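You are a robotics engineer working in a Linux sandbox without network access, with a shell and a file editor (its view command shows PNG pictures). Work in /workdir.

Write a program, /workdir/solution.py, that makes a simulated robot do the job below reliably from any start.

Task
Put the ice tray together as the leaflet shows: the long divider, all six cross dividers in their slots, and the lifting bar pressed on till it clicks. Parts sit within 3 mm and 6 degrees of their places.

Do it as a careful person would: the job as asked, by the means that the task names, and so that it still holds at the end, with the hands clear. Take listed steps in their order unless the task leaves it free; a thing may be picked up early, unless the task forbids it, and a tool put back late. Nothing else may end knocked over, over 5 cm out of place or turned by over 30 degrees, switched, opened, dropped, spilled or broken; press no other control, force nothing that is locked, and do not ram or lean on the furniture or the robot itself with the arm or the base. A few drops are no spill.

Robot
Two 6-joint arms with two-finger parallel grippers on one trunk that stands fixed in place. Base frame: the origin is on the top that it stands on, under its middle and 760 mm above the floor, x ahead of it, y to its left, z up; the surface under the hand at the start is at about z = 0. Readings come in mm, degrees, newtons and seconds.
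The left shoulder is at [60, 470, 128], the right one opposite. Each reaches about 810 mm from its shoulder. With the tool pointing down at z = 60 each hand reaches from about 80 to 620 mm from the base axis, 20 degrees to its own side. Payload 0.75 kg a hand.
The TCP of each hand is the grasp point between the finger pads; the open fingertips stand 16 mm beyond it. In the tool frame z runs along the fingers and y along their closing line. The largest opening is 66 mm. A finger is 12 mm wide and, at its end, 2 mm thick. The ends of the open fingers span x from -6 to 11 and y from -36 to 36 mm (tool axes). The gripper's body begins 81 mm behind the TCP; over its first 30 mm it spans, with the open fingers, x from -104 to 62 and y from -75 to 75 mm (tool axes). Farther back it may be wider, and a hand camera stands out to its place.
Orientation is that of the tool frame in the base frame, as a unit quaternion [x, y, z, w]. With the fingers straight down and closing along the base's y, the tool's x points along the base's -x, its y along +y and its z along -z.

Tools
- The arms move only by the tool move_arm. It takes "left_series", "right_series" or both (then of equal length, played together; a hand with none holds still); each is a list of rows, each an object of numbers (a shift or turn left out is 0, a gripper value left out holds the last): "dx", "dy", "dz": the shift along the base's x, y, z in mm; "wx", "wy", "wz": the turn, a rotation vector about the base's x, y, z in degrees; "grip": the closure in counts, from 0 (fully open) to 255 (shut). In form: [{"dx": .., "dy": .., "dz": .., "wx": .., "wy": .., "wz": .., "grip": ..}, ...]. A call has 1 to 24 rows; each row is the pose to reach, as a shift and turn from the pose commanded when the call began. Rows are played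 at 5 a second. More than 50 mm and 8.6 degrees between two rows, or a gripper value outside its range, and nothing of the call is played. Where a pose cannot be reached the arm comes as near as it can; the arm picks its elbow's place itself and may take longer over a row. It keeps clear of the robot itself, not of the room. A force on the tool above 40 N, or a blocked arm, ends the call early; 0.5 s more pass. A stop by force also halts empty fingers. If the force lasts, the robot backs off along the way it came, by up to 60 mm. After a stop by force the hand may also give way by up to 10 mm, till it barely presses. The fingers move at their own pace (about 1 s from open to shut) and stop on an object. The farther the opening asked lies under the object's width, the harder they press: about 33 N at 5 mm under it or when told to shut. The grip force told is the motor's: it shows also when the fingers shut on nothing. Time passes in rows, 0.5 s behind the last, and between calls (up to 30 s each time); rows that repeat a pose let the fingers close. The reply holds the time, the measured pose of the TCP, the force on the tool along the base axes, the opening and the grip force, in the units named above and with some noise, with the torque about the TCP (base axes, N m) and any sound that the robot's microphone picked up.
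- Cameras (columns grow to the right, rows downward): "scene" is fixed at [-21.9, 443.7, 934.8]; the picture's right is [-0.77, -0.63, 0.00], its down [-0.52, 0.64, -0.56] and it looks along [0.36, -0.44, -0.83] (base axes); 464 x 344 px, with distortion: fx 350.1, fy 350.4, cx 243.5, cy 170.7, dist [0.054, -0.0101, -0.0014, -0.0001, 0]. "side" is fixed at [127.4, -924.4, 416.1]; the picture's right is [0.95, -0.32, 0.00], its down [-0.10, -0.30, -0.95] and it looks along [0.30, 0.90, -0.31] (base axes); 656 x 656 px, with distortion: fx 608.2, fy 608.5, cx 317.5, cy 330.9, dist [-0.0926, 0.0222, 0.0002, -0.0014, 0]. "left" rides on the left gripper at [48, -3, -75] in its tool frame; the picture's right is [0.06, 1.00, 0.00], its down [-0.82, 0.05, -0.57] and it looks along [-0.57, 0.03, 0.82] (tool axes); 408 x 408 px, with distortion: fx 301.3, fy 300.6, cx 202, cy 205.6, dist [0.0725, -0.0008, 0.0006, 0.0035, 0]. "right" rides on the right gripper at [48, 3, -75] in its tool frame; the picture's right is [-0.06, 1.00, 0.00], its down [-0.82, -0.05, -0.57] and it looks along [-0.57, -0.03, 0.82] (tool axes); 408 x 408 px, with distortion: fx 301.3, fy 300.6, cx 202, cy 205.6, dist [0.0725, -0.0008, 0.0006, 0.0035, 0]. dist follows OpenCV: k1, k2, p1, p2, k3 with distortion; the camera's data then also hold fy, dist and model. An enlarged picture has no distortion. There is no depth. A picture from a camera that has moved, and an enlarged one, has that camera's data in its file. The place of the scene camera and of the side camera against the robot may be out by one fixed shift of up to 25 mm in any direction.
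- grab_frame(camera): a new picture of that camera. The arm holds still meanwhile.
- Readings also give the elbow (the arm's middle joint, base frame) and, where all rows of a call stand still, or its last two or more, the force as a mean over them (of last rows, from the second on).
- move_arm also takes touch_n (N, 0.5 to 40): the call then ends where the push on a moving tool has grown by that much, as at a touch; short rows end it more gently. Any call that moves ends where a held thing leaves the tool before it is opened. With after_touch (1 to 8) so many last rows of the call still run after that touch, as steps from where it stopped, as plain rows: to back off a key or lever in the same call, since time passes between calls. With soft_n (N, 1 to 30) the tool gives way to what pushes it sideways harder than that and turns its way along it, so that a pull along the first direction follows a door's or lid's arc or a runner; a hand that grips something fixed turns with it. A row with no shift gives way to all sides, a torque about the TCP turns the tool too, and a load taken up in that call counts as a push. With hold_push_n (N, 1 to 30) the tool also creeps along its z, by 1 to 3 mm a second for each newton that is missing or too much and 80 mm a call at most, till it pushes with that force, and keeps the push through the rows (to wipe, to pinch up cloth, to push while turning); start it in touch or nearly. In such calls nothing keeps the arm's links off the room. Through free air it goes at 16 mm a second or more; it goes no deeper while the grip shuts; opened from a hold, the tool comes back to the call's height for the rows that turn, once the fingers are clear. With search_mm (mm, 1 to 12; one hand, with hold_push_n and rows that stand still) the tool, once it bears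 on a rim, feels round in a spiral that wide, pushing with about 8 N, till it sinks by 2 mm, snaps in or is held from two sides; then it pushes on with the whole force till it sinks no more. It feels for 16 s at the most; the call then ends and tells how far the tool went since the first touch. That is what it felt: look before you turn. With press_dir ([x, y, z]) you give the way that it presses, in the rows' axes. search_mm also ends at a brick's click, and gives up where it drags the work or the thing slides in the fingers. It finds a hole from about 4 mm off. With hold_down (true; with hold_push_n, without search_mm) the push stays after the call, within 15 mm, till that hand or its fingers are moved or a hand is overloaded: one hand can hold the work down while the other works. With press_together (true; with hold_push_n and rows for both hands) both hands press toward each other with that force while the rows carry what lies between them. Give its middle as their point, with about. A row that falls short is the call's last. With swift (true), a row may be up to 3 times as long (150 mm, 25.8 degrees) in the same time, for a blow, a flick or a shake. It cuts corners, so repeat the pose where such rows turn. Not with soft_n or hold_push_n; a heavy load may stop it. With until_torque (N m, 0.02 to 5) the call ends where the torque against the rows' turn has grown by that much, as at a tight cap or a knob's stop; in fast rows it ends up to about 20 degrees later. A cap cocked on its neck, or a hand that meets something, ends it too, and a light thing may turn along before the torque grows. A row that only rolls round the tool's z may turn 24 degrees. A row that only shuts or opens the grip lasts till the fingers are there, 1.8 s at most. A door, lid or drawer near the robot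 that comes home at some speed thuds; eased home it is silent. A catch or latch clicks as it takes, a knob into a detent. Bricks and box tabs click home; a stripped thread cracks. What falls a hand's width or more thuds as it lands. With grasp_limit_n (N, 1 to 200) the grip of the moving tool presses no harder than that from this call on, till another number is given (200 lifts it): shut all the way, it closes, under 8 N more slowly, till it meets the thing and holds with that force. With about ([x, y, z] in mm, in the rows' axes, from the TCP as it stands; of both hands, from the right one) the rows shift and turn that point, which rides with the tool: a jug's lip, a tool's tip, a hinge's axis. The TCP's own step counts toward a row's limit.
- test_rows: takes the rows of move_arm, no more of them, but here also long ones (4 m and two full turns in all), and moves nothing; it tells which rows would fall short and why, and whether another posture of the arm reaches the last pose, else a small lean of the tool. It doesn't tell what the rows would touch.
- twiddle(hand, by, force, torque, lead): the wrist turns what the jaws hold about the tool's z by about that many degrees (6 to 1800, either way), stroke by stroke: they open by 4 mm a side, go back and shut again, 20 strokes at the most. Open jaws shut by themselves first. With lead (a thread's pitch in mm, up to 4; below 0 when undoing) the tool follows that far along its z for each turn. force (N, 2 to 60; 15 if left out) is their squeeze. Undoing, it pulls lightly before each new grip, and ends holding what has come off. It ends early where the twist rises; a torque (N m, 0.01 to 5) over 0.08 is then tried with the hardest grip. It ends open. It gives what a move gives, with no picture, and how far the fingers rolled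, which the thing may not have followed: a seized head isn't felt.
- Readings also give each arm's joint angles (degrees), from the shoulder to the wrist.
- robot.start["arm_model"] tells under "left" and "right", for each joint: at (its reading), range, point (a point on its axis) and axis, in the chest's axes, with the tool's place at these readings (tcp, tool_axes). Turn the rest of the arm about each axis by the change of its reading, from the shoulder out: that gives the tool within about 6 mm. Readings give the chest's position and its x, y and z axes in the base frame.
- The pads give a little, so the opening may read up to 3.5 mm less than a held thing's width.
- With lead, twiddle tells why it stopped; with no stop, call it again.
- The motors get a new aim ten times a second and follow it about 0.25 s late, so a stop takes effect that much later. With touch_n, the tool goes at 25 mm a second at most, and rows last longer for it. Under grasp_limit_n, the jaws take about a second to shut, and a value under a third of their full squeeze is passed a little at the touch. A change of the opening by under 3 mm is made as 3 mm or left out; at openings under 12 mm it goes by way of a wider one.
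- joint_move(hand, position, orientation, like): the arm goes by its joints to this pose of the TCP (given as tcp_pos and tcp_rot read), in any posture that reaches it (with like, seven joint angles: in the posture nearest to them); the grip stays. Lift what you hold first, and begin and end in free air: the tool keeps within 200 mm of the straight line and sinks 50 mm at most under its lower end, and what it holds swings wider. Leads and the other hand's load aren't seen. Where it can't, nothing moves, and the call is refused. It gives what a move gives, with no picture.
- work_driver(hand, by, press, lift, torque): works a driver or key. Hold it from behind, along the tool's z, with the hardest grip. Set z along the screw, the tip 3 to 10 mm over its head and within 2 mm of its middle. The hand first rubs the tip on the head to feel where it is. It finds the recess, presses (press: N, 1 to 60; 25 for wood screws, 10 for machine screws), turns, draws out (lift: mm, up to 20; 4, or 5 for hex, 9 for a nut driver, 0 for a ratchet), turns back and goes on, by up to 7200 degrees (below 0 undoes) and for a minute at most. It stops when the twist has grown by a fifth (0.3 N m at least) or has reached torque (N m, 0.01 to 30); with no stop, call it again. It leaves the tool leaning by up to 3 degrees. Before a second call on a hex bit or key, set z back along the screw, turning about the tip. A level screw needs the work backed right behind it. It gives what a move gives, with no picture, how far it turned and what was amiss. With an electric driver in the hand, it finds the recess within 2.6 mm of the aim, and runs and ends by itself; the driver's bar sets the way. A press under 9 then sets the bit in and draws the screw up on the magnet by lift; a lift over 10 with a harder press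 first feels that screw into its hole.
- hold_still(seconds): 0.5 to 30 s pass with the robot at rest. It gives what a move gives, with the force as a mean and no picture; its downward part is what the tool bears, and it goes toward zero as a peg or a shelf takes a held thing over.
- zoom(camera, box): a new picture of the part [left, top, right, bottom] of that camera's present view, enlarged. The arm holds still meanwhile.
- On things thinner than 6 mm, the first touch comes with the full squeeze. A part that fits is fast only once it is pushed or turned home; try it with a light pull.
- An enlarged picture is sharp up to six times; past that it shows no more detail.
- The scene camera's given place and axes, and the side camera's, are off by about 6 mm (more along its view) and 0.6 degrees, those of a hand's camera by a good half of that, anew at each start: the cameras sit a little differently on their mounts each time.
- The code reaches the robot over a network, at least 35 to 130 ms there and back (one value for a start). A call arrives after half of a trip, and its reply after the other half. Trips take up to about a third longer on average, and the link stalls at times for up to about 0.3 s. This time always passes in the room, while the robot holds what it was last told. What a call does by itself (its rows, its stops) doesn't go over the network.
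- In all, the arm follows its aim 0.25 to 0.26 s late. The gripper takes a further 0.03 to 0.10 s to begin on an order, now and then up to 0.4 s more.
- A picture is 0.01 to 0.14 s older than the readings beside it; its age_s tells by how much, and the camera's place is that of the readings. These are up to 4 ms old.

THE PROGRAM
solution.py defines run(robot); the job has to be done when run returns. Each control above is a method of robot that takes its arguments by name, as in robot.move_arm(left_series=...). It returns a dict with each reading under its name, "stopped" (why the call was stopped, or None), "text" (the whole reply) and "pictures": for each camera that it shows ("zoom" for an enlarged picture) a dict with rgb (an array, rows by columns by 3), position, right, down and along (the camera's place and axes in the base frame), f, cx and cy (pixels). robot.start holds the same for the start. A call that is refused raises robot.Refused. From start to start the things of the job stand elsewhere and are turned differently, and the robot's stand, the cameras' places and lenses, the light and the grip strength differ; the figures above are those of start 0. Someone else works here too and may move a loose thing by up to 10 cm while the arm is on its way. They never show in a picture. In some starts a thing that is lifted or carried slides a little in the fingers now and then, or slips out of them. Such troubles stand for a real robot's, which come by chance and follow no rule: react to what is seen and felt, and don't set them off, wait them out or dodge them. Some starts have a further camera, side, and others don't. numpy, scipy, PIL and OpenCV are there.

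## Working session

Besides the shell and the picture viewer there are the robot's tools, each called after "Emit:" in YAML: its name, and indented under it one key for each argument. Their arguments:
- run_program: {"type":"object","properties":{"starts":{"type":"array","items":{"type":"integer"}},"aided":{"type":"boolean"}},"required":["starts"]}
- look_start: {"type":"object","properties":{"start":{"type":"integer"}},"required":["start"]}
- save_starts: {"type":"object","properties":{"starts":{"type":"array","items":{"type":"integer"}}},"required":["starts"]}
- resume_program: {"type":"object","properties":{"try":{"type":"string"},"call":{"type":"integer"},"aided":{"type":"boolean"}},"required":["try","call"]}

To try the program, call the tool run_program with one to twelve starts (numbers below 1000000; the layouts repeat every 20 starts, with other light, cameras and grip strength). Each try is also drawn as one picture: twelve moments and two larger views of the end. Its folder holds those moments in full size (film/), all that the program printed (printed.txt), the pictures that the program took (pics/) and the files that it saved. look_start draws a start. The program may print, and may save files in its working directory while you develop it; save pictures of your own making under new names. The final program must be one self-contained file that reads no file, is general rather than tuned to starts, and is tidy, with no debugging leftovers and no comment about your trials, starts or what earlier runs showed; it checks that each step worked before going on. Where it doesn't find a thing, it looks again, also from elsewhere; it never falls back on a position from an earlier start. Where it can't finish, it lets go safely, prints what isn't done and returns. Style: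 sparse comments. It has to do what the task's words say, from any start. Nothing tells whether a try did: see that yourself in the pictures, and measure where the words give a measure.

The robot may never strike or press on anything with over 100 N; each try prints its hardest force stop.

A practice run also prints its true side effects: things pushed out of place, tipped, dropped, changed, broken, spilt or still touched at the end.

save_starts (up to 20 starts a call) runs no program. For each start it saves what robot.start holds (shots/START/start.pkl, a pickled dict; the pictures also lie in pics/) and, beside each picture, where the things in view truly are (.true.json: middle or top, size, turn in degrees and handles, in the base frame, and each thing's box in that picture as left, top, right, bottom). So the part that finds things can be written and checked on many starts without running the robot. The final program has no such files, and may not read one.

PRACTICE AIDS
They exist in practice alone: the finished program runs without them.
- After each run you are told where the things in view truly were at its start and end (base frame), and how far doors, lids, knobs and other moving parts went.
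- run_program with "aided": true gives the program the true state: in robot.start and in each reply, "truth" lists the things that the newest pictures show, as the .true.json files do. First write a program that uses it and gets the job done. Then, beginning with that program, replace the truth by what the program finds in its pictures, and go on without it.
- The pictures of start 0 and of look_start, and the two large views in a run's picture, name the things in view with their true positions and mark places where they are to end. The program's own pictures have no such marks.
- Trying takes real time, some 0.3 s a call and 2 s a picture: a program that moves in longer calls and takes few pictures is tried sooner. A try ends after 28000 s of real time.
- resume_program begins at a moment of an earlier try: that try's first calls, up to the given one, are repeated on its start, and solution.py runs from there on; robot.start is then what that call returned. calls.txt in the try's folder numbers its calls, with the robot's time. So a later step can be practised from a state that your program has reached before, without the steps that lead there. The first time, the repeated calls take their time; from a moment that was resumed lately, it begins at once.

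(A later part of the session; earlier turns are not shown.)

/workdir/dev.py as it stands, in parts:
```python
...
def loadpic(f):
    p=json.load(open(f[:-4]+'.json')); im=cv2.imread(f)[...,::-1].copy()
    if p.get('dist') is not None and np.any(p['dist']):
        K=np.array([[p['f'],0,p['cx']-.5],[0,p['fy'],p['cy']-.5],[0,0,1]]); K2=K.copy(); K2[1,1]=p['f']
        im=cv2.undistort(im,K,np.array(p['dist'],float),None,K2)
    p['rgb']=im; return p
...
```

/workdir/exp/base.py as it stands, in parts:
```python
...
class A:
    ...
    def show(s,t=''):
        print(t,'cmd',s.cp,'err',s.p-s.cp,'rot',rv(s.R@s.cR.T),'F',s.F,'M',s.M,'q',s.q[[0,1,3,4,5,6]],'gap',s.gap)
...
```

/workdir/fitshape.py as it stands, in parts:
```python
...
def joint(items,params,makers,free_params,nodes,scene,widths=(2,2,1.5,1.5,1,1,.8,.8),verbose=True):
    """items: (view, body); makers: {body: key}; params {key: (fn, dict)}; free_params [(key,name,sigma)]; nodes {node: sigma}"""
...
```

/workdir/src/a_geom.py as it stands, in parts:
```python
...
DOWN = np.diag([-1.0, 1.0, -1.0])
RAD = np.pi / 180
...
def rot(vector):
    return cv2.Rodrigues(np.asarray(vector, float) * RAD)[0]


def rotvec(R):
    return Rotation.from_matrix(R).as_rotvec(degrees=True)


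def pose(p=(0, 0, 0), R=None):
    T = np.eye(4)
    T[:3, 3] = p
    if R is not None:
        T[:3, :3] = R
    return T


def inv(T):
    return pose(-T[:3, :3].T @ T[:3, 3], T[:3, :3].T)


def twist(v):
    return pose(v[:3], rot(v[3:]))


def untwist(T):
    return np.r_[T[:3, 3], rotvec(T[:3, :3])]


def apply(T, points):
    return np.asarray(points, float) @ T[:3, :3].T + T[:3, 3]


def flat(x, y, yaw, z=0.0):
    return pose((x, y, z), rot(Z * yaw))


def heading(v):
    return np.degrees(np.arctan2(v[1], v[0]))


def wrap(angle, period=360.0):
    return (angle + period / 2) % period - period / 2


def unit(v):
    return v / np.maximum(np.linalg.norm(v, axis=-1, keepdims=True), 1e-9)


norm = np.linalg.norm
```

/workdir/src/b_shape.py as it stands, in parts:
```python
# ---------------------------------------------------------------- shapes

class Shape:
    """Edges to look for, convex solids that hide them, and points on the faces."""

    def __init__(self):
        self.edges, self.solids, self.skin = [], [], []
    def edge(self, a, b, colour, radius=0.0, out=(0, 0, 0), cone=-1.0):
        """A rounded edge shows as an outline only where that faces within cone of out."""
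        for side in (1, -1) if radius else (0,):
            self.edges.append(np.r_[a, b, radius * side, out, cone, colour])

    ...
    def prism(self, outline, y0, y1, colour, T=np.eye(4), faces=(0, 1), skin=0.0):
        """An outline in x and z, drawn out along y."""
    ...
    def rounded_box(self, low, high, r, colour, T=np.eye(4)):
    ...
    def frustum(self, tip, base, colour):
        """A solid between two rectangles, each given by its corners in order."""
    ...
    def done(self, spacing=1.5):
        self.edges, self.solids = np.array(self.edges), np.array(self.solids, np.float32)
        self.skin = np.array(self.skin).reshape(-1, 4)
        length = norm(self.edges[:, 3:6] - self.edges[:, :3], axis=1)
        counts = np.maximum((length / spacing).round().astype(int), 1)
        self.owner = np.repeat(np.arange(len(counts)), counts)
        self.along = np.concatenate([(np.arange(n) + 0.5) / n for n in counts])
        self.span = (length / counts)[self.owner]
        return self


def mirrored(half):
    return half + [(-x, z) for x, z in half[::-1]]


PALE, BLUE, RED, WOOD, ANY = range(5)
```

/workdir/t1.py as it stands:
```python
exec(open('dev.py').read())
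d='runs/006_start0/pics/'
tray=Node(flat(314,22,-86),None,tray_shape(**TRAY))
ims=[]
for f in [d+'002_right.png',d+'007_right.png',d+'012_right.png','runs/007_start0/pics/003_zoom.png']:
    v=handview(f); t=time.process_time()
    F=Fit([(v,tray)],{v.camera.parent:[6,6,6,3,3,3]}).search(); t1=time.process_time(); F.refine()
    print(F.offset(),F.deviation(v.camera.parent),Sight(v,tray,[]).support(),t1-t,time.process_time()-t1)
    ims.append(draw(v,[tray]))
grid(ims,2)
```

```bash
cd /workdir; cat > /tmp/c.py <<'EOF'
exec(open('dev.py').read())
a=loadpic('runs/007_start0/pics/010_zoom.png'); p=json.load(open('runs/007_start0/pics/011_right.json')); im=cv2.imread('runs/007_start0/pics/011_right.png')[...,::-1].copy()
print({k:v for k,v in a.items() if k!='rgb'},p)
K=np.array([[p['f'],0,p['cx']-.5],[0,p['fy'],p['cy']-.5],[0,0,1]]); K2=np.array([[a['f'],0,a['cx']-.5],[0,a['f'],a['cy']-.5],[0,0,1]])
u=cv2.undistort(im,K,np.array(p['dist'],float),None,K2)
g1=cv2.cvtColor(a['rgb'],cv2.COLOR_RGB2GRAY).astype(np.float32); g2=cv2.cvtColor(u,cv2.COLOR_RGB2GRAY).astype(np.float32)
for y,x in ((10,100),(10,270),(100,110),(100,260),(270,180),(340,180)):
    print((x,y),cv2.phaseCorrelate(g1[y:y+64,x:x+64],g2[y:y+64,x:x+64],cv2.createHanningWindow((64,64),cv2.CV_32F)))
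# start picture against the open-finger zoom
b=loadpic('runs/007_start0/pics/003_zoom.png'); im=cv2.imread('runs/007_start0/pics/000_right.png')[...,::-1].copy()
u=cv2.undistort(im,K,np.array(p['dist'],float),None,K2)
o=np.dstack([b['rgb'][...,1],u[...,1],u[...,1]]); o=(255*(o/255.)**.5).astype(np.uint8)
cv2.imwrite('/tmp/m.png',cv2.resize(o,None,fx=3,fy=3,interpolation=cv2.INTER_CUBIC))
EOF
python /tmp/c.py
```

```text
{'position': [329.3, -49.2, 205.3], 'right': [-0.9978, 0.0571, 0.0336], 'down': [0.0661, 0.8233, 0.5637], 'along': [0.0045, 0.5646, -0.8253], 'f': 310.0, 'cx': 203.3, 'cy': 205.7, 'age_s': 0.021} {'position': [329.3, -49.3, 205.3], 'right': [-0.9978, 0.0571, 0.0336], 'down': [0.0662, 0.8233, 0.5637], 'along': [0.0045, 0.5646, -0.8253], 'f': 301.3, 'cx': 202.0, 'cy': 205.6, 'fy': 300.6, 'dist': [0.0725, -0.0008, 0.0006, 0.0035, 0], 'model': 'radial', 'age_s': 0.024}
(100, 10) ((-0.059244573924615906, 0.6297011085937143), 0.7916255271993577)
(270, 10) ((0.09002747386225352, 0.11271172948462294), 0.9296633363701403)
(110, 100) ((-0.04157787090445453, -0.22676678495748348), 0.9315313398838043)
(260, 100) ((0.027496662348649892, -0.08411104400914127), 0.8979087662883103)
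(180, 270) ((0.09111172519789434, 0.3792671111639905), 0.7867013313807547)
(180, 340) ((0.21430960700737245, -0.23871906043266478), 0.844222947023809)
```

View /tmp/m.png

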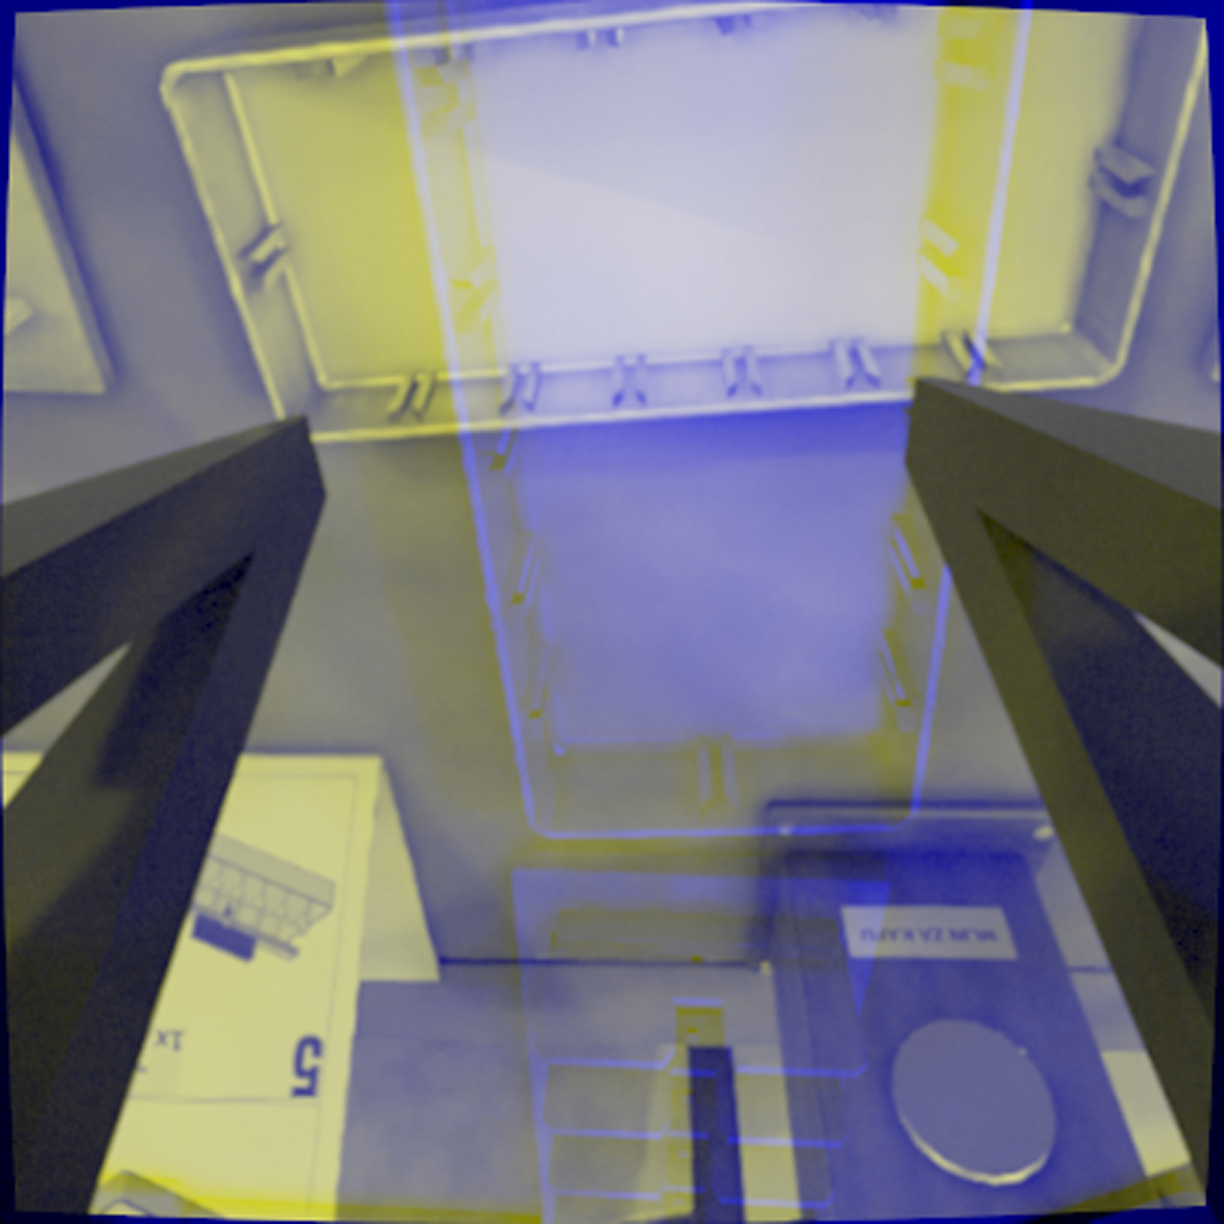

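```bash
cd /workdir; mkdir -p old; cp -r src old/src_v0; cp dev.py fitshape.py old/; mv f_*.py kin*.py col.py t1.py fitshape.py old/; rm src/*; cp old/src_v0/a_geom.py src/a_geom.py
python - <<'EOF'
s=open('src/a_geom.py').read()
s=s.replace('''def apply(T, points):''','''def adjoint(T):
    """Carries a small twist from the frame T into the frame that T is given in."""
    R = T[:3, :3]
    return np.block([[R, RAD * np.cross(T[:3, 3], R.T).T], [np.zeros((3, 3)), R]])


def apply(T, points):''')
s=s.replace('''def heading(v):''','''def raised(T, height):
    return pose(Z * height) @ T


def heading(v):''')
open('src/a_geom.py','w').write(s)
b=open('old/src_v0/b_shape.py').read()
b=b.replace('''# ---------------------------------------------------------------- shapes

''','''# ---------------------------------------------------------------- shapes

PALE, BLUE, RED, WOOD, ANY = range(5)


''').replace('''

PALE, BLUE, RED, WOOD, ANY = range(5)
''','''

PALE, BLUE, RED, WOOD, ANY = range(5)
''')
b=b[:b.index("def mirrored")]+'''def mirrored(half):
    return half + [(-x, z) for x, z in half[::-1]]


def rectangle(x0, x1, y0, y1):
    return [(x0, y0), (x1, y0), (x1, y1), (x0, y1)]


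# Each thing has its origin under its middle, x along its length and z up.
FLOOR = 4.0
SLOTS = (np.arange(6) - 2.5) * 34
RACK_SLOTS = (np.arange(6) - 2.5) * 38


def tray_shape():
    s = Shape()
    walls = [(121.8, 49.6, 44.15, 48.3, SLOTS), (49.6, 121.8, 115.1, 120.1, [0])] * 2
    for k, (length, rim, front, wall, slots) in enumerate(walls):
        T = flat(0, 0, 90 * k)
        s.edge(*apply(T, [(5 - length, rim, 34.8), (length - 5, rim, 34.8)]), PALE, 1.2, Z, -0.1)
        s.box((-length, rim - 0.85, 0), (length, rim + 0.85, 35.6), T)
        for x in slots:
            for side in (1, -1):
                inner, outer = x + 1.75 * side, x + 5.1 * side
                rib = [(inner, FLOOR), (outer, FLOOR), (outer, 33.7), (inner, 28.4)]
                s.prism(rib, front, wall, PALE, T, faces=(0,))
                s.edge(*apply(T, [(outer, wall, 33.7), (inner, wall, 28.4)]), PALE)
    s.box((-121.8, -49.6, 0), (121.8, 49.6, FLOOR - 0.3))
    return s.done()


def long_shape():
    half = [(114.5, 0), (119.5, 5), (119.5, 42), (110.7, 42), (108.2, 37.3), (108.2, 34)]
    for x in SLOTS[:2:-1]:
        half += [(x + 3.5, 34), (x + 1.75, 30), (x + 1.75, 17), (x - 1.75, 17), (x - 1.75, 30), (x - 3.5, 34)]
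    s = Shape()
    s.prism(mirrored(half), -1.5, 1.5, PALE, skin=6)
    return s.done()


def cross_shape():
    half = [(1.85, 17.2), (1.85, 4.5), (4, 0), (42.6, 0), (47.3, 4.8), (47.3, 44.5), (44.5, 47.7),
            (10.3, 47.7), (7.5, 42.7), (7.5, 26.7)]
    s = Shape()
    s.prism(mirrored(half), -1.5, 1.5, BLUE, skin=5)
    return s.done()


def bar_shape():
    s = Shape()
    s.prism(mirrored([(1.7, 6), (1.7, 3.5), (3.7, 0), (6, 0), (6, 9.8)]), -108, 108, ANY, flat(0, 0, 90))
    s.rounded_box((-40, -5.5, 10), (40, 5.5, 36), 3.3, RED)
    for x in np.arange(-35, 36, 5):
        s.skin += [(x, y, z, RED) for y in (-5.5, 5.5) for z in (15, 20, 26, 32)] + [(x, 0, 36, RED)]
    return s.done()


def rack_shape():
    s = Shape()
    s.rounded_box((-120, -60, 0), (120, 60, 10), 1.9, WOOD)
    for x in RACK_SLOTS:
        for x0 in (x + 2, x - 7.8):
            s.prism(rectangle(x0, x0 + 5.8, 10, 21.2), -44.6, 44.6, WOOD)
    return s.done(2.5)


def board_shape():
    s = Shape()
    s.rounded_box((-130, -60, 0), (130, 60, 10), 1.9, WOOD)
    for y0 in (31.9, 22.2):
        s.prism(rectangle(-90, 90, 10, 21.2), y0, y0 + 5.9, WOOD)
    s.prism(rectangle(-72, 72, 10, 21.6), -31.4, -28.6, WOOD)
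    return s.done(2.5)


def finger_shape(side):
    s = Shape()
    tip = np.c_[rectangle(-1.8, 8.2, 0.33 * side, 1.8 * side), [16] * 4]
    base = np.c_[rectangle(-13.8, 21.35, 1.66 * side, 20 * side), [-40] * 4]
    s.frustum(tip, base, ANY)
    s.box((-20, min(3 * side, 28 * side), -81), (27, max(3 * side, 28 * side), -42))
    return s.done(1.0)


def palm_shape():
    s = Shape()
    s.box((-60, -75, -140), (62, 75, -88))
    return s.done()


'''
b=b.replace('''        self.edges, self.solids = np.array(self.edges), np.array(self.solids, np.float32)
''','''        self.edges, self.solids = np.array(self.edges).reshape(-1, 12), np.array(self.solids, np.float32)
''').replace("self.along = np.concatenate([(np.arange(n) + 0.5) / n for n in counts])","self.along = np.concatenate([[]] + [(np.arange(n) + 0.5) / n for n in counts])")
open('src/b_shape.py','w').write(b)
EOF
cat > src/c_vision.py <<'EOF'
# ---------------------------------------------------------------- pictures

class Node:
    """A frame that rides on its parent and may carry a shape."""

    def __init__(self, T=np.eye(4), parent=None, shape=None, name=""):
        self.T, self.parent, self.shape, self.name = np.array(T), parent, shape, name

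    def world(self):
        return self.T if self.parent is None else self.parent.world() @ self.T

    def rides_on(self, node):
        return self is node or (self.parent is not None and self.parent.rides_on(node))

    def attach(self, parent):
        T = self.world()
        self.parent, self.T = parent, T if parent is None else inv(parent.world()) @ T

    def motion(self, frame):
        """How a nudge moves this node, as a twist of the given frame."""
        return adjoint(inv(frame) @ self.world())

    def nudge(self, step):
        self.T = self.T @ twist(step)


def ramp(x, a, b):
    return np.clip((x - a) / (b - a), 0, 1)


def sample(image, uv):
    """Bilinear look-up at an array of pixel positions with shape (n, m, 2)."""
    uv = uv.astype(np.float32)
    return cv2.remap(image, uv[..., 0], uv[..., 1], cv2.INTER_LINEAR, borderMode=cv2.BORDER_REPLICATE)


def camera_pose(picture):
    u, _, vt = np.linalg.svd(np.array([picture[k] for k in ("right", "down", "along")], float).T)
    return pose(picture["position"], u @ vt)


class View:
    """An undistorted picture with its colour classes and edge maps."""
    BINS = 12

    def __init__(self, picture, camera):
        self.camera, self.rgb = camera, np.asarray(picture["rgb"])
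        self.f, self.centre = picture["f"], np.array([picture["cx"], picture["cy"]]) - 0.5
        self.size = np.array(self.rgb.shape[1::-1])
        image = self.rgb.astype(np.float32)
        self.log = np.log(cv2.GaussianBlur(image, (0, 0), 0.7) + 15)
        r, g, b = cv2.split(np.log(cv2.GaussianBlur(image, (0, 0), 1.0) + 8))
        warm, cool = r - g, b - g
        blue = ramp(cool, -0.08, -0.01) * ramp(cool - warm, -0.04, 0.06)
        red = ramp(warm, 0.3, 0.45) * ramp(warm + 1.3 * cool, 0.0, 0.2)
        wood = ramp(warm, 0.05, 0.14) * ramp(-cool, 0.1, 0.2) * (1 - red)
        lit = ramp(np.maximum(np.maximum(r, g), b), 3.7, 4.1)
        self.green = ramp(-warm, 0.0, 0.08) * (1 - blue)
        pale = (1 - self.green) * (1 - blue) * (1 - red) * (1 - 0.8 * ramp(warm - cool, 0.5, 0.7)) * lit
        self.colours = [pale, blue, red, wood, np.ones_like(lit)]
        self.near = [cv2.dilate(c, np.ones((5, 5), np.uint8)) for c in self.colours]
        self._distances = {}

    def eye(self):
        return self.camera.world()[:3, 3]

    def project(self, points):
        P = apply(inv(self.camera.world()), points)
        return P[..., :2] / np.maximum(P[..., 2:], 1.0) * self.f + self.centre, P[..., 2]

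    def shows(self, uv, depth, margin=3):
        return np.all((uv >= margin) & (uv < self.size - 1 - margin), axis=-1) & (depth > 15)

    def distances(self, colour):
        """Per direction, the distance to the nearest edge that borders on this colour."""
        if colour not in self._distances:
            smooth = cv2.GaussianBlur(self.log, (0, 0), 0.7)
            gx, gy = cv2.Sobel(smooth, -1, 1, 0) / 8, cv2.Sobel(smooth, -1, 0, 1) / 8
            xx, xy, yy = (gx * gx).sum(2), (gx * gy).sum(2), (gy * gy).sum(2)
            angle, size = 0.5 * np.arctan2(2 * xy, xx - yy), np.sqrt(xx + yy)
            grid = np.dstack(np.meshgrid(np.arange(self.size[0]), np.arange(self.size[1])))
            step = np.dstack([np.cos(angle), np.sin(angle)])
            ridge = (size >= sample(size, grid + step)) & (size >= sample(size, grid - step))
            ridge &= (size > max(0.03, 3 * np.median(size))) & (self.near[colour] > 0.4)
            maps = []
            for k in range(self.BINS):
                own = ridge & (np.abs(wrap(angle - k * np.pi / self.BINS, np.pi)) < 0.27)
                maps.append(np.minimum(cv2.distanceTransform((~own).astype(np.uint8), cv2.DIST_L2, 3), 99))
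            self._distances[colour] = np.array(maps)
        return self._distances[colour]

    def rectangles(self, colour, size, height, area, masks, count=3):
        """The likeliest level rectangles of this colour within area, as poses on the table."""
        pitch, (x0, x1, y0, y1) = 4.0, area
        xs, ys = (np.arange(a - 160, b + 160, pitch) for a, b in ((x0, x1), (y0, y1)))
        points = np.dstack(np.meshgrid(xs, ys, [height], indexing="ij"))
        uv, depth = self.project(points)
        seen = self.shows(uv, depth)
        seen[seen] = ~hidden(self.eye(), points[seen], masks)
        plan = (sample(self.colours[colour], uv) * 2 - 1) * seen
        reach = int(np.hypot(*size) / 2 / pitch) + 5
        grid = np.dstack(np.mgrid[-reach:reach + 1, -reach:reach + 1]) * pitch
        yaws, scores = np.arange(0, 180, 5), []
        for yaw in yaws:
            out = (np.abs(grid @ rot(Z * yaw)[:2, :2]) - np.array(size) / 2).max(2)
            inside, ring = out < 0, (out > 2) & (out < 16)
            kernel = inside / inside.sum() - 0.8 * ring / ring.sum()
            scores.append(cv2.filter2D(plan.astype(np.float32), -1, kernel, borderType=cv2.BORDER_CONSTANT))
        scores = np.array(scores) * ((xs >= x0) & (xs <= x1))[:, None] * ((ys >= y0) & (ys <= y1))
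        found = []
        for _ in range(count):
            k, i, j = np.unravel_index(scores.argmax(), scores.shape)
            if scores[k, i, j] < 0.3:
                break
            found.append(flat(xs[i], ys[j], yaws[k]))
            near = np.hypot(*np.meshgrid(xs - xs[i], ys - ys[j], indexing="ij")) < 25
            scores[(np.abs(wrap(yaws - yaws[k], 180)) < 25)[:, None, None] & near] = 0
        return found


def hidden(eye, points, bodies):
    """Which points lie behind a solid of these bodies."""
    result = np.zeros(len(points), bool)
    for body in bodies if len(points) else ():
        back, planes = inv(body.world()), body.shape.solids
        c, P = apply(back, eye).astype(np.float32), apply(back, points).astype(np.float32)
        start = planes[..., :3] @ c + planes[..., 3] + 0.08
        rate = ((P - c) @ planes[..., :3].reshape(-1, 3).T).reshape(len(P), -1, 6)
        t = -start / np.where(np.abs(rate) < 1e-6, np.float32(1e-6), rate)
        enter = np.maximum(np.where(rate < 0, t, 0).max(2), 0)
        leave = np.minimum(np.where(rate >= 0, t, 1).min(2), 1)
        result |= (enter < leave).any(1)
    return result


class Sight:
    """The edge and face points of one body that one view should show."""

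    def __init__(self, view, body, scene, count=300):
        self.view, self.body = view, body
        shape, T, eye = body.shape, body.world(), view.eye()
        edges = shape.edges[shape.owner]
        tangent = unit(edges[:, 3:6] - edges[:, :3])
        P = edges[:, :3] + (edges[:, 3:6] - edges[:, :3]) * shape.along[:, None]
        side = unit(np.cross(tangent, P - apply(inv(T), eye))) * np.sign(edges[:, 6:7])
        P += side * np.abs(edges[:, 6:7])
        uv, depth = view.project(apply(T, P))
        step = norm(view.project(apply(T, P + 0.1 * tangent))[0] - uv, axis=1) * 10
        keep = np.flatnonzero(view.shows(uv, depth) & ((side * edges[:, 7:10]).sum(1) >= edges[:, 10])
                              & (step * shape.span > 0.7) & (step * depth > 0.25 * view.f))
        keep = keep[::max(1, len(keep) // (3 * count))]
        keep = keep[~hidden(eye, apply(T, P[keep]), scene)]
        if len(keep) > count:
            keep = keep[np.linspace(0, len(keep) - 1, count).astype(int)]
        self.P, self.tangent, self.colour = P[keep], tangent[keep], edges[keep, 11].astype(int)
        skin = shape.skin[view.shows(*view.project(apply(T, shape.skin[:, :3])))]
        self.skin = skin[~hidden(eye, apply(T, skin[:, :3]), scene)]

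    def pixels(self):
        T = self.body.world()
        uv = self.view.project(apply(T, self.P))[0]
        d = unit(self.view.project(apply(T, self.P + 0.1 * self.tangent))[0] - uv)
        return uv, np.c_[-d[:, 1], d[:, 0]]

    def jacobian(self, node, P):
        """Pixel shift of body points per mm and degree of the node's own axes."""
        C, T, W = self.view.camera.world(), node.world(), apply(self.body.world(), P)
        Q = apply(inv(C), W)
        D = np.zeros((len(W), 2, 3))
        D[:, 0, 0] = D[:, 1, 1] = 1
        D[:, :, 2] = -Q[:, :2] / Q[:, 2:]
        D = D * (self.view.f / Q[:, 2])[:, None, None] @ C[:3, :3].T
        return np.dstack([D @ T[:3, :3], RAD * np.cross((W - T[:3, 3])[:, None], D) @ T[:3, :3]])

    def peaks(self, reach):
        """Offsets and weights of the picture's edges along each point's normal."""
        uv, normal = self.pixels()
        offsets = np.arange(-reach - 1, reach + 1.1, 0.5)
        line = uv[:, None] + offsets[None, :, None] * normal[:, None]
        side = np.c_[normal[:, 1], -normal[:, 0]][:, None] * 1.2
        profile = sum(sample(self.view.log, line + k * side) for k in (-1, 0, 1)) / 3
        size = norm(profile[:, 2:] - profile[:, :-2], axis=2)
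        a, b, c = size[:, :-2], size[:, 1:-1], size[:, 2:]
        at = offsets[2:-2] + 0.25 * (a - c) / np.minimum(a - 2 * b + c, -1e-9)
        weight = np.where((b >= a) & (b > c) & (b > 0.02), b * b / (b * b + 0.06 ** 2), 0)
        line = line[:, 2:-2]
        for colour in np.unique(self.colour):
            own = self.colour == colour
            weight[own] *= 0.25 + 0.75 * sample(self.view.near[colour], line[own])
        return np.clip(at, -reach - 1, reach + 1), weight * self.view.shows(line, np.array(99), 1)

    def borne_out(self):
        """For each expected edge point, how well the picture has an edge there."""
        at, weight = self.peaks(2)
        return (ramp(weight, 0.1, 0.4) * ramp(-np.abs(at), -1.6, -0.7)).max(1)

    def filled(self):
        """For each expected face point, how well the picture has its colour there."""
        uv = self.view.project(apply(self.body.world(), self.skin[:, :3]))[0]
        return sample(self.view.colours[int(self.skin[0, 3])], uv[None])[0] if len(uv) else np.zeros(0)


class Fit:
    """Moves a node till the edges of the bodies on it lie on those of a picture."""

    def __init__(self, view, node, bodies, scene, spread):
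        self.view, self.node, self.bodies, self.scene = view, node, bodies, scene
        self.prior, self.spread, self.firmness = node.T.copy(), spread, np.linalg.inv(spread)
        self.information, self.pull = np.zeros((6, 6)), np.zeros(6)

    def sights(self, count):
        found = [Sight(self.view, body, self.scene, count) for body in self.bodies]
        return [s for s in found if len(s.P) >= 4]

    def offset(self):
        return untwist(inv(self.prior) @ self.node.T)

    def search(self, seed, rounds=8, draws=1000):
        """Narrows a cloud of guesses down on the best match, from far off."""
        random, spread = np.random.default_rng(seed), self.spread
        for turn in range(rounds):
            if turn % 3 == 0:
                sights = self.sights(max(50, 240 // len(self.bodies)))
            if not sights:
                break
            steps = random.standard_normal((draws, 6)) @ np.linalg.cholesky(spread).T
            steps[0] = 0
            score, total, widest = np.zeros(draws), 0, 0
            for s in sights:
                uv, normal = s.pixels()
                moves = self.moves(s, s.P, steps)
                width = np.clip(0.4 * np.median((moves[:100] * normal).sum(2).std(0)), 1.2, 12)
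                ij = np.clip(uv + moves + 0.5, 0, self.view.size - 1).astype(int)
                bins = np.round(np.arctan2(normal[:, 1], normal[:, 0]) / np.pi * View.BINS).astype(int) % View.BINS
                for colour in np.unique(s.colour):
                    own = s.colour == colour
                    d = self.view.distances(colour)[bins[own], ij[:, own, 1], ij[:, own, 0]]
                    score += (1 / (1 + (d / width) ** 2)).sum(1)
                if len(s.skin) > 3:
                    P = s.skin[::1 + len(s.skin) // 60, :3]
                    at = self.view.project(apply(s.body.world(), P))[0] + self.moves(s, P, steps)
                    score += sample(self.view.colours[int(s.skin[0, 3])], at).mean(1) * 0.5 * len(uv)
                total, widest = total + len(uv), max(widest, width)
            away = self.offset() + steps
            score = score / total - 0.004 * (away @ self.firmness * away).sum(1)
            best = steps[np.argsort(-score)[:draws // 25]]
            weights = np.linspace(1, 0.1, len(best)) ** 2
            spread = 1.3 * np.cov(best.T, aweights=weights) + 0.08 * spread
            self.node.nudge(np.average(best, 0, weights))
            if widest < 1.3 and turn:
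                break

    def moves(self, sight, P, steps):
        return (steps @ sight.jacobian(self.node, P).reshape(-1, 6).T).reshape(len(steps), -1, 2)

    def refine(self, widths=(3, 2, 2, 1.3, 1, 0.8, 0.7, 0.7)):
        """Pulls the edges home; returns how well the picture bears the bodies out, and how much of them it shows."""
        for turn, width in enumerate(widths):
            if turn % 4 == 0:
                sights = self.sights(max(120, 400 // len(self.bodies)))
            H, g = np.zeros((6, 6)), np.zeros(6)
            # neighbouring points share their errors, so many count for less than their number
            share = min(0.5, 70 / max(1, sum(len(s.P) for s in sights)))
            for s in sights:
                at, weight = s.peaks(int(2.5 * width + 1))
                weight = weight * np.exp(-0.5 * (at / width) ** 2)
                total = weight.sum(1)
                residual = (weight * at).sum(1) / np.maximum(total, 1e-9)
                w = total / (total + 0.25) * share / (0.5 * width) ** 2
                J = (s.jacobian(self.node, s.P) * s.pixels()[1][:, :, None]).sum(1)
                H, g = H + J.T @ (J * w[:, None]), g + J.T @ (w * residual)
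            step = np.linalg.solve(H + self.firmness, g - self.firmness @ self.offset())
            self.node.nudge(step)
            self.information, self.pull = H, g - H @ step
        if not sights:
            return 0.0, 0
        edges = np.concatenate([s.borne_out() for s in sights])
        faces = np.concatenate([s.filled() for s in sights])
        return edges.mean() * (0.5 + 0.5 * ramp(faces.mean(), 0.2, 0.7) if len(faces) > 8 else 1), len(edges)


EOF
cat > src/d_belief.py <<'EOF'
# ---------------------------------------------------------------- belief

class Belief:
    """A Kalman filter over the poses of the things, the camera mounts and the joints' offsets."""

    def __init__(self):
        self.nodes, self.covariance, self.scene = [], np.zeros((0, 0)), []

    def block(self, node):
        if node not in self.nodes:
            self.nodes.append(node)
            self.covariance = np.pad(self.covariance, (0, 6))
        k = 6 * self.nodes.index(node)
        return slice(k, k + 6)

    def doubt(self, node, sigma):
        k = self.block(node)
        self.covariance[k, k] += np.diag(np.square(sigma))

    def reset(self, node, sigma):
        k = self.block(node)
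        self.covariance[k], self.covariance[:, k] = 0, 0
        self.doubt(node, sigma)

    def relation(self, node, other):
        """How nudges of all nodes move the one node against the other."""
        signs = [int(node.rides_on(n)) - int(other.rides_on(n)) for n in self.nodes]
        return np.hstack([sign * n.motion(node.world()) if sign else np.zeros((6, 6))
                          for sign, n in zip(signs, self.nodes)])

    def spread(self, node, other):
        H = self.relation(node, other)
        return H @ self.covariance @ H.T

    def match(self, view, node, bodies, good=0.8, tries=3, extra=0.0):
        """The best fit of the bodies in the picture: its quality, the node's pose and the fit."""
        spread = 2 * self.spread(node, view.camera) + np.diag(np.square(np.array([1, 1, 1, .3, .3, .3]) + extra))
        scene = self.scene + [b for b in bodies if b not in self.scene]
        prior, best = node.T, (-1.0, node.T, None)
        for seed in range(tries + 1):
            fit = Fit(view, node, bodies, scene, spread)
            if seed:
                fit.search(seed)
            quality, count = fit.refine()
            away = fit.offset()
            quality = quality * ramp(count, 10, 40) - 0.004 * min(away @ fit.firmness @ away, 100)
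            if quality > best[0]:
                best = quality, node.T, fit
            node.T = prior
            if seed and best[0] > good:
                break
        return best

    def accept(self, T, fit):
        """Takes a fit in as a measurement of its node against the camera."""
        node, view = fit.node, fit.view
        noise = np.linalg.inv(fit.information + 1e-4 * np.eye(6))
        seen = untwist(inv(node.T) @ T) + noise @ fit.pull
        ray = np.r_[apply(inv(node.world()), view.eye()), 0, 0, 0]
        noise = noise + np.diag([0.15, 0.15, 0.15, 0.1, 0.1, 0.1]) ** 2 + np.outer(ray, ray) * 0.002 ** 2
        H = self.relation(node, view.camera)
        gain = np.linalg.solve(H @ self.covariance @ H.T + noise, H @ self.covariance).T
        for n, step in zip(self.nodes, (gain @ seen).reshape(-1, 6)):
            n.nudge(step)
        rest = np.eye(len(gain)) - gain @ H
        self.covariance = rest @ self.covariance @ rest.T + gain @ noise @ gain.T

    def measure(self, view, node, bodies=None, least=0.5, **options):
        quality, T, fit = self.match(view, node, bodies or [node], **options)
        if quality >= least:
            self.accept(T, fit)
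        return quality >= least


EOF
cat > src/e_arm.py <<'EOF'
# ---------------------------------------------------------------- arms

JOINTS = [0, 1, 3, 4, 5, 6]
KEYS = ("dx", "dy", "dz", "wx", "wy", "wz")


class Trouble(Exception):
    pass


class Chain(Node):
    """An arm's joints; as a node it stands at the tool, and a nudge changes the joints' offsets."""

    def __init__(self, model, chest):
        super().__init__()
        self.home = np.array(model["at"])[JOINTS]
        self.limits = np.array(model["range"])[JOINTS]
        self.points = np.array(model["point"])[JOINTS] + chest
        self.axes = unit(np.array(model["axis"])[JOINTS])
        u, _, vt = np.linalg.svd(np.array(model["tool_axes"]).T)
        self.rest = pose(np.array(model["tcp"]) + chest, u @ vt)
        self.q, self.offsets = self.home.copy(), np.zeros(6)

    def links(self, q):
        """The tool's pose, and a point and the axis of each joint."""
        R, p, points, axes = np.eye(3), np.zeros(3), [], []
        for point, axis, angle in zip(self.points, self.axes, q - self.home):
            points.append(R @ point + p)
            axes.append(R @ axis)
            R = R @ rot(axis * angle)
            p = points[-1] - R @ point
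        return pose(p, R) @ self.rest, np.array(points), np.array(axes)

    def forward(self, q):
        return self.links(q)[0]

    def jacobian(self, q):
        T, points, axes = self.links(q)
        return T, np.vstack([np.cross(axes, T[:3, 3] - points).T * RAD, axes.T])

    def solve(self, T, q):
        q = np.array(q, float)
        for _ in range(40):
            now, J = self.jacobian(q)
            error = np.r_[T[:3, 3] - now[:3, 3], rotvec(T[:3, :3] @ now[:3, :3].T)]
            if np.abs(error).max() < 0.01:
                return q
            step = np.linalg.solve(J.T @ J + 1e-4 * np.eye(6), J.T @ error)
            q += step * min(1.0, 25 / np.abs(step).max())
        return None

    def reach(self, T, margin=5.0):
        """The readings at which the tool truly has this pose, elbow up; None if they are out of range."""
        wrist = apply(T @ inv(self.rest), self.points[4]) - self.points[0]
        turn = wrap(heading(wrist) - heading(self.points[4] - self.points[0]))
        q = np.array([self.home[0] + turn * self.axes[0, 2], 0, 90, 0, 80, 0])
        q[5] = heading(self.forward(q)[:3, :3].T @ T[:3, 0]) * np.sign(self.axes[5] @ self.rest[:3, 2])
        q = self.solve(T, q)
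        if q is None or norm(wrist[:2]) < 130:
            return None
        q = wrap(q - self.offsets)
        inside = np.all(q >= self.limits[:, 0] + margin) and np.all(q <= self.limits[:, 1] - margin)
        return q if inside and q[4] > 12 and q[2] > 12 else None

    def motion(self, frame):
        T, J = self.jacobian(self.q + self.offsets)
        return adjoint(inv(frame) @ pose(T[:3, 3])) @ J

    def nudge(self, step):
        self.offsets = self.offsets + step
        self.T = self.forward(self.q + self.offsets)


class Arm:
    """Moves by the joints, each commanded past its goal by what its friction holds back."""
    LAG = np.array([[-0.17, -1.8, -0.9, -0.15, -0.25, -0.2], [0.17, -0.3, 0.0, 0.15, 0.3, 0.2]])
    STILL = np.array([0.07, 0.1, 0.15, 0.2, 0.2, 0.25])

    def __init__(self, robot, side, belief):
        self.robot, self.side, self.belief = robot, side, belief
        self.tool = Chain(robot.start["arm_model"][side], np.array(robot.start["chest position"]))
        self.jaws = Node(parent=self.tool)
        self.fingers = [Node(parent=self.jaws, shape=finger_shape(k)) for k in (1, -1)]
        self.bodies = self.fingers + [Node(parent=self.tool, shape=palm_shape())]
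        self.read(robot.start)
        self.lens = robot.start["pictures"][side]
        self.camera = Node(inv(self.tool.T) @ camera_pose(self.lens), self.tool)
        self.command, self.in_step, self.lags = self.tool.q.copy(), False, []
        belief.scene += self.bodies
        belief.reset(self.tool, [1.0, 1.0, 1.2, 2.0, 2.0, 2.5])
        belief.reset(self.camera, [3, 3, 3, 0.35, 0.35, 0.35])

    def read(self, reply):
        side, tool = self.side, self.tool
        T = pose(reply[side + "_tcp_pos"], Rotation.from_quat(reply[side + "_tcp_rot"]).as_matrix())
        told = np.array(reply[side + "_joint angles"])[JOINTS]
        q = tool.solve(T, told)
        q = told if q is None or np.abs(q - told).max() > 1 else q
        travel = np.abs(q - tool.q).max()
        tool.q = q
        tool.nudge(0)
        if travel > 0.4:
            self.belief.doubt(tool, [min(0.25, 0.03 + 0.005 * travel)] * 6)
        self.reply, self.gap, self.force = reply, reply[side + "_finger_gap"], np.array(reply[side + "_contact_force"])
        for finger, k in zip(self.fingers, (1, -1)):
            finger.T = pose(Y * k * self.gap / 2)

    def lag(self, q):
        """Command minus reading for each joint near q, when it has run down and when it has run up."""
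        total, weight = 0.02 * self.LAG, np.full((2, 6), 0.02)
        for age, (at, way, lag) in enumerate(self.lags[::-1]):
            w = np.array([way < 0, way > 0]) * np.exp(-0.5 * (norm((at - q)[1:3]) / 12) ** 2) * 0.97 ** age
            total, weight = total + w * lag, weight + w
        return total / weight

    def play(self, commands, **options):
        start, rows = self.tool.forward(self.command), []
        grip = {"grip": options.pop("grip")} if "grip" in options else {}
        for q in commands:
            T = self.tool.forward(q)
            step = np.r_[T[:3, 3] - start[:3, 3], rotvec(T[:3, :3] @ start[:3, :3].T)]
            rows.append({**dict(zip(KEYS, map(float, step))), **grip})
        self.read(self.robot.move_arm(**{self.side + "_series": rows}, **options))
        self.command = commands[-1]
        if self.reply["stopped"] or options:
            self.command, self.in_step = self.tool.q + self.lag(self.tool.q).mean(0), False
        return not self.reply["stopped"]

    def resume(self):
        """In free air: makes the command known again after a stop."""
        if not self.in_step:
            T = self.tool.forward(self.command)
            self.read(self.robot.joint_move(hand=self.side, position=T[:3, 3].tolist(),
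                                            orientation=Rotation.from_matrix(T[:3, :3]).as_quat().tolist(),
                                            like=np.insert(self.command, 2, 0).tolist()))
            self.in_step = not self.reply["stopped"]

    def turn_to(self, goal, speed=160.0, free=True):
        start = self.tool.q
        way = np.sign(goal - start) * (np.abs(goal - start) > self.STILL)
        goal = np.where(way != 0, goal, start)
        first, last = (self.lag(q).mean(0) + way * np.diff(self.lag(q), axis=0)[0] / 2 for q in (start, goal))
        first, last = start + first, goal + last
        poses = [self.tool.forward(first + (last - first) * t) for t in np.linspace(0, 1, 9)]
        steps = np.array([untwist(inv(a) @ b) for a, b in zip(poses, poses[1:])]) * 8
        count = max(norm(steps[:, :3], axis=1).max() / min(0.2 * speed, 44), norm(steps[:, 3:], axis=1).max() / 7.5)
        count = int(np.ceil(count + 1e-6))
        times = np.arange(count + 1) / count
        if count > 3:
            times = np.r_[0, 0.35 / count, times[1:-1], 1 - 0.35 / count, 1]
        commands = [first + (last - first) * t for t in times]
        slack = int(np.ceil(np.abs(first - self.command).max() / 2))
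        commands = [self.command + (first - self.command) * k / slack for k in range(1, slack)] + commands
        for k in range(0, len(commands), 20):
            if not self.play(commands[k:k + 20]):
                return False
        if free and self.in_step:
            moved = (self.tool.q - start) * way > 2 * self.STILL
            stuck = (way != 0) & ~moved & (np.abs(goal - start) > 4 * self.STILL)
            self.lags.append((self.tool.q, way * (moved | stuck), self.command - self.tool.q + 0.3 * way * stuck))
        return True

    def go(self, T, speed=160.0, free=True):
        goal = self.tool.reach(T, 2.0)
        if goal is None:
            raise Trouble(f"the {self.side} arm cannot reach its next pose")
        return self.turn_to(goal, speed, free)

    def settle(self, T, tolerance=1.2, rounds=5):
        """Goes to T in free air and corrects by the readings."""
        for _ in range(rounds):
            if not self.go(T, 60):
                return False
            error = self.tool.T[:3, 3] - T[:3, 3]
            if norm(error * [1, 1, 0.5]) < tolerance and norm(untwist(inv(T) @ self.tool.T)[3:]) < 0.8:
                break
        return True

    def feel(self):
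        """Rocks the joints a little to learn their friction here."""
        q = self.tool.q
        if not any(norm((at - q)[1:3]) < 10 and way[1] < 0 and way[2] for at, way, _ in self.lags):
            for k in (1, 0):
                self.turn_to(q + k * np.array([1, -3, -2.5, 1.5, 2, 1.5]), 60)

    def open(self, width):
        self.play([self.command], grip=int(np.clip(round((66.1 - width) / 0.26), 0, 255)))

    def shut(self):
        self.play([self.command], grip=255)
        self.play([self.command] * 2)

    def look(self, points=None):
        """A picture from the hand's camera, enlarged on these points."""
        height, width = self.lens["rgb"].shape[:2]
        box = [0, 0, width, height]
        if points is not None:
            P = apply(inv(self.camera.world()), points)
            uv = P[:, :2] / np.maximum(P[:, 2:], 1) * self.lens["f"] + [self.lens["cx"], self.lens["cy"]]
            side = int(np.clip(np.ptp(uv, axis=0).max() * 1.1 + 14, 80, min(width, height)))
            corner = np.clip((uv.min(0) + uv.max(0) - side) / 2, 0, [width - side, height - side]).astype(int)
            box = [int(v) for v in (*corner, *(corner + side))]
        reply = self.robot.zoom(camera=self.side, box=box)
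        picture = reply["pictures"]["zoom"]
        lens = Node(pose(R=camera_pose(picture)[:3, :3]), None)
        return View(picture, self.camera)

    def viewpoint(self, target, distance, azimuth, slope, off=18):
        """The tool's pose for looking at target along this azimuth, slope degrees from straight down."""
        R = rot(Z * azimuth) @ rot(Y * (off - slope)) @ DOWN
        back = rot(Z * azimuth) @ rot(-Y * slope) @ Z
        return pose(np.asarray(target) + distance * back - R @ self.camera.T[:3, 3], R)


EOF
python - <<'EOF'
import json,glob
for f in sorted(glob.glob('/workdir/runs/008_start17/pics/00[345]_zoom.json')): print(json.load(open(f)))
EOF
```

```text
{'position': [266.4, -12.2, 302.1], 'right': [0.056, 0.9984, -0.0098], 'down': [0.8705, -0.0441, 0.4902], 'along': [0.489, -0.036, -0.8716], 'f': 310.0, 'cx': 203.3, 'cy': 205.7, 'age_s': 0.041}
{'position': [266.4, -12.2, 302.1], 'right': [0.0558, 0.9984, -0.0098], 'down': [0.8707, -0.0439, 0.4898], 'along': [0.4886, -0.0359, -0.8718], 'f': 730.5, 'cx': 340.2, 'cy': 485.5, 'age_s': 0.027}
{'position': [266.4, -12.2, 302.1], 'right': [0.0558, 0.9984, -0.0097], 'down': [0.8707, -0.0439, 0.4898], 'along': [0.4886, -0.0358, -0.8718], 'f': 737.4, 'cx': 53.7, 'cy': 490.1, 'age_s': 0.046}
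```

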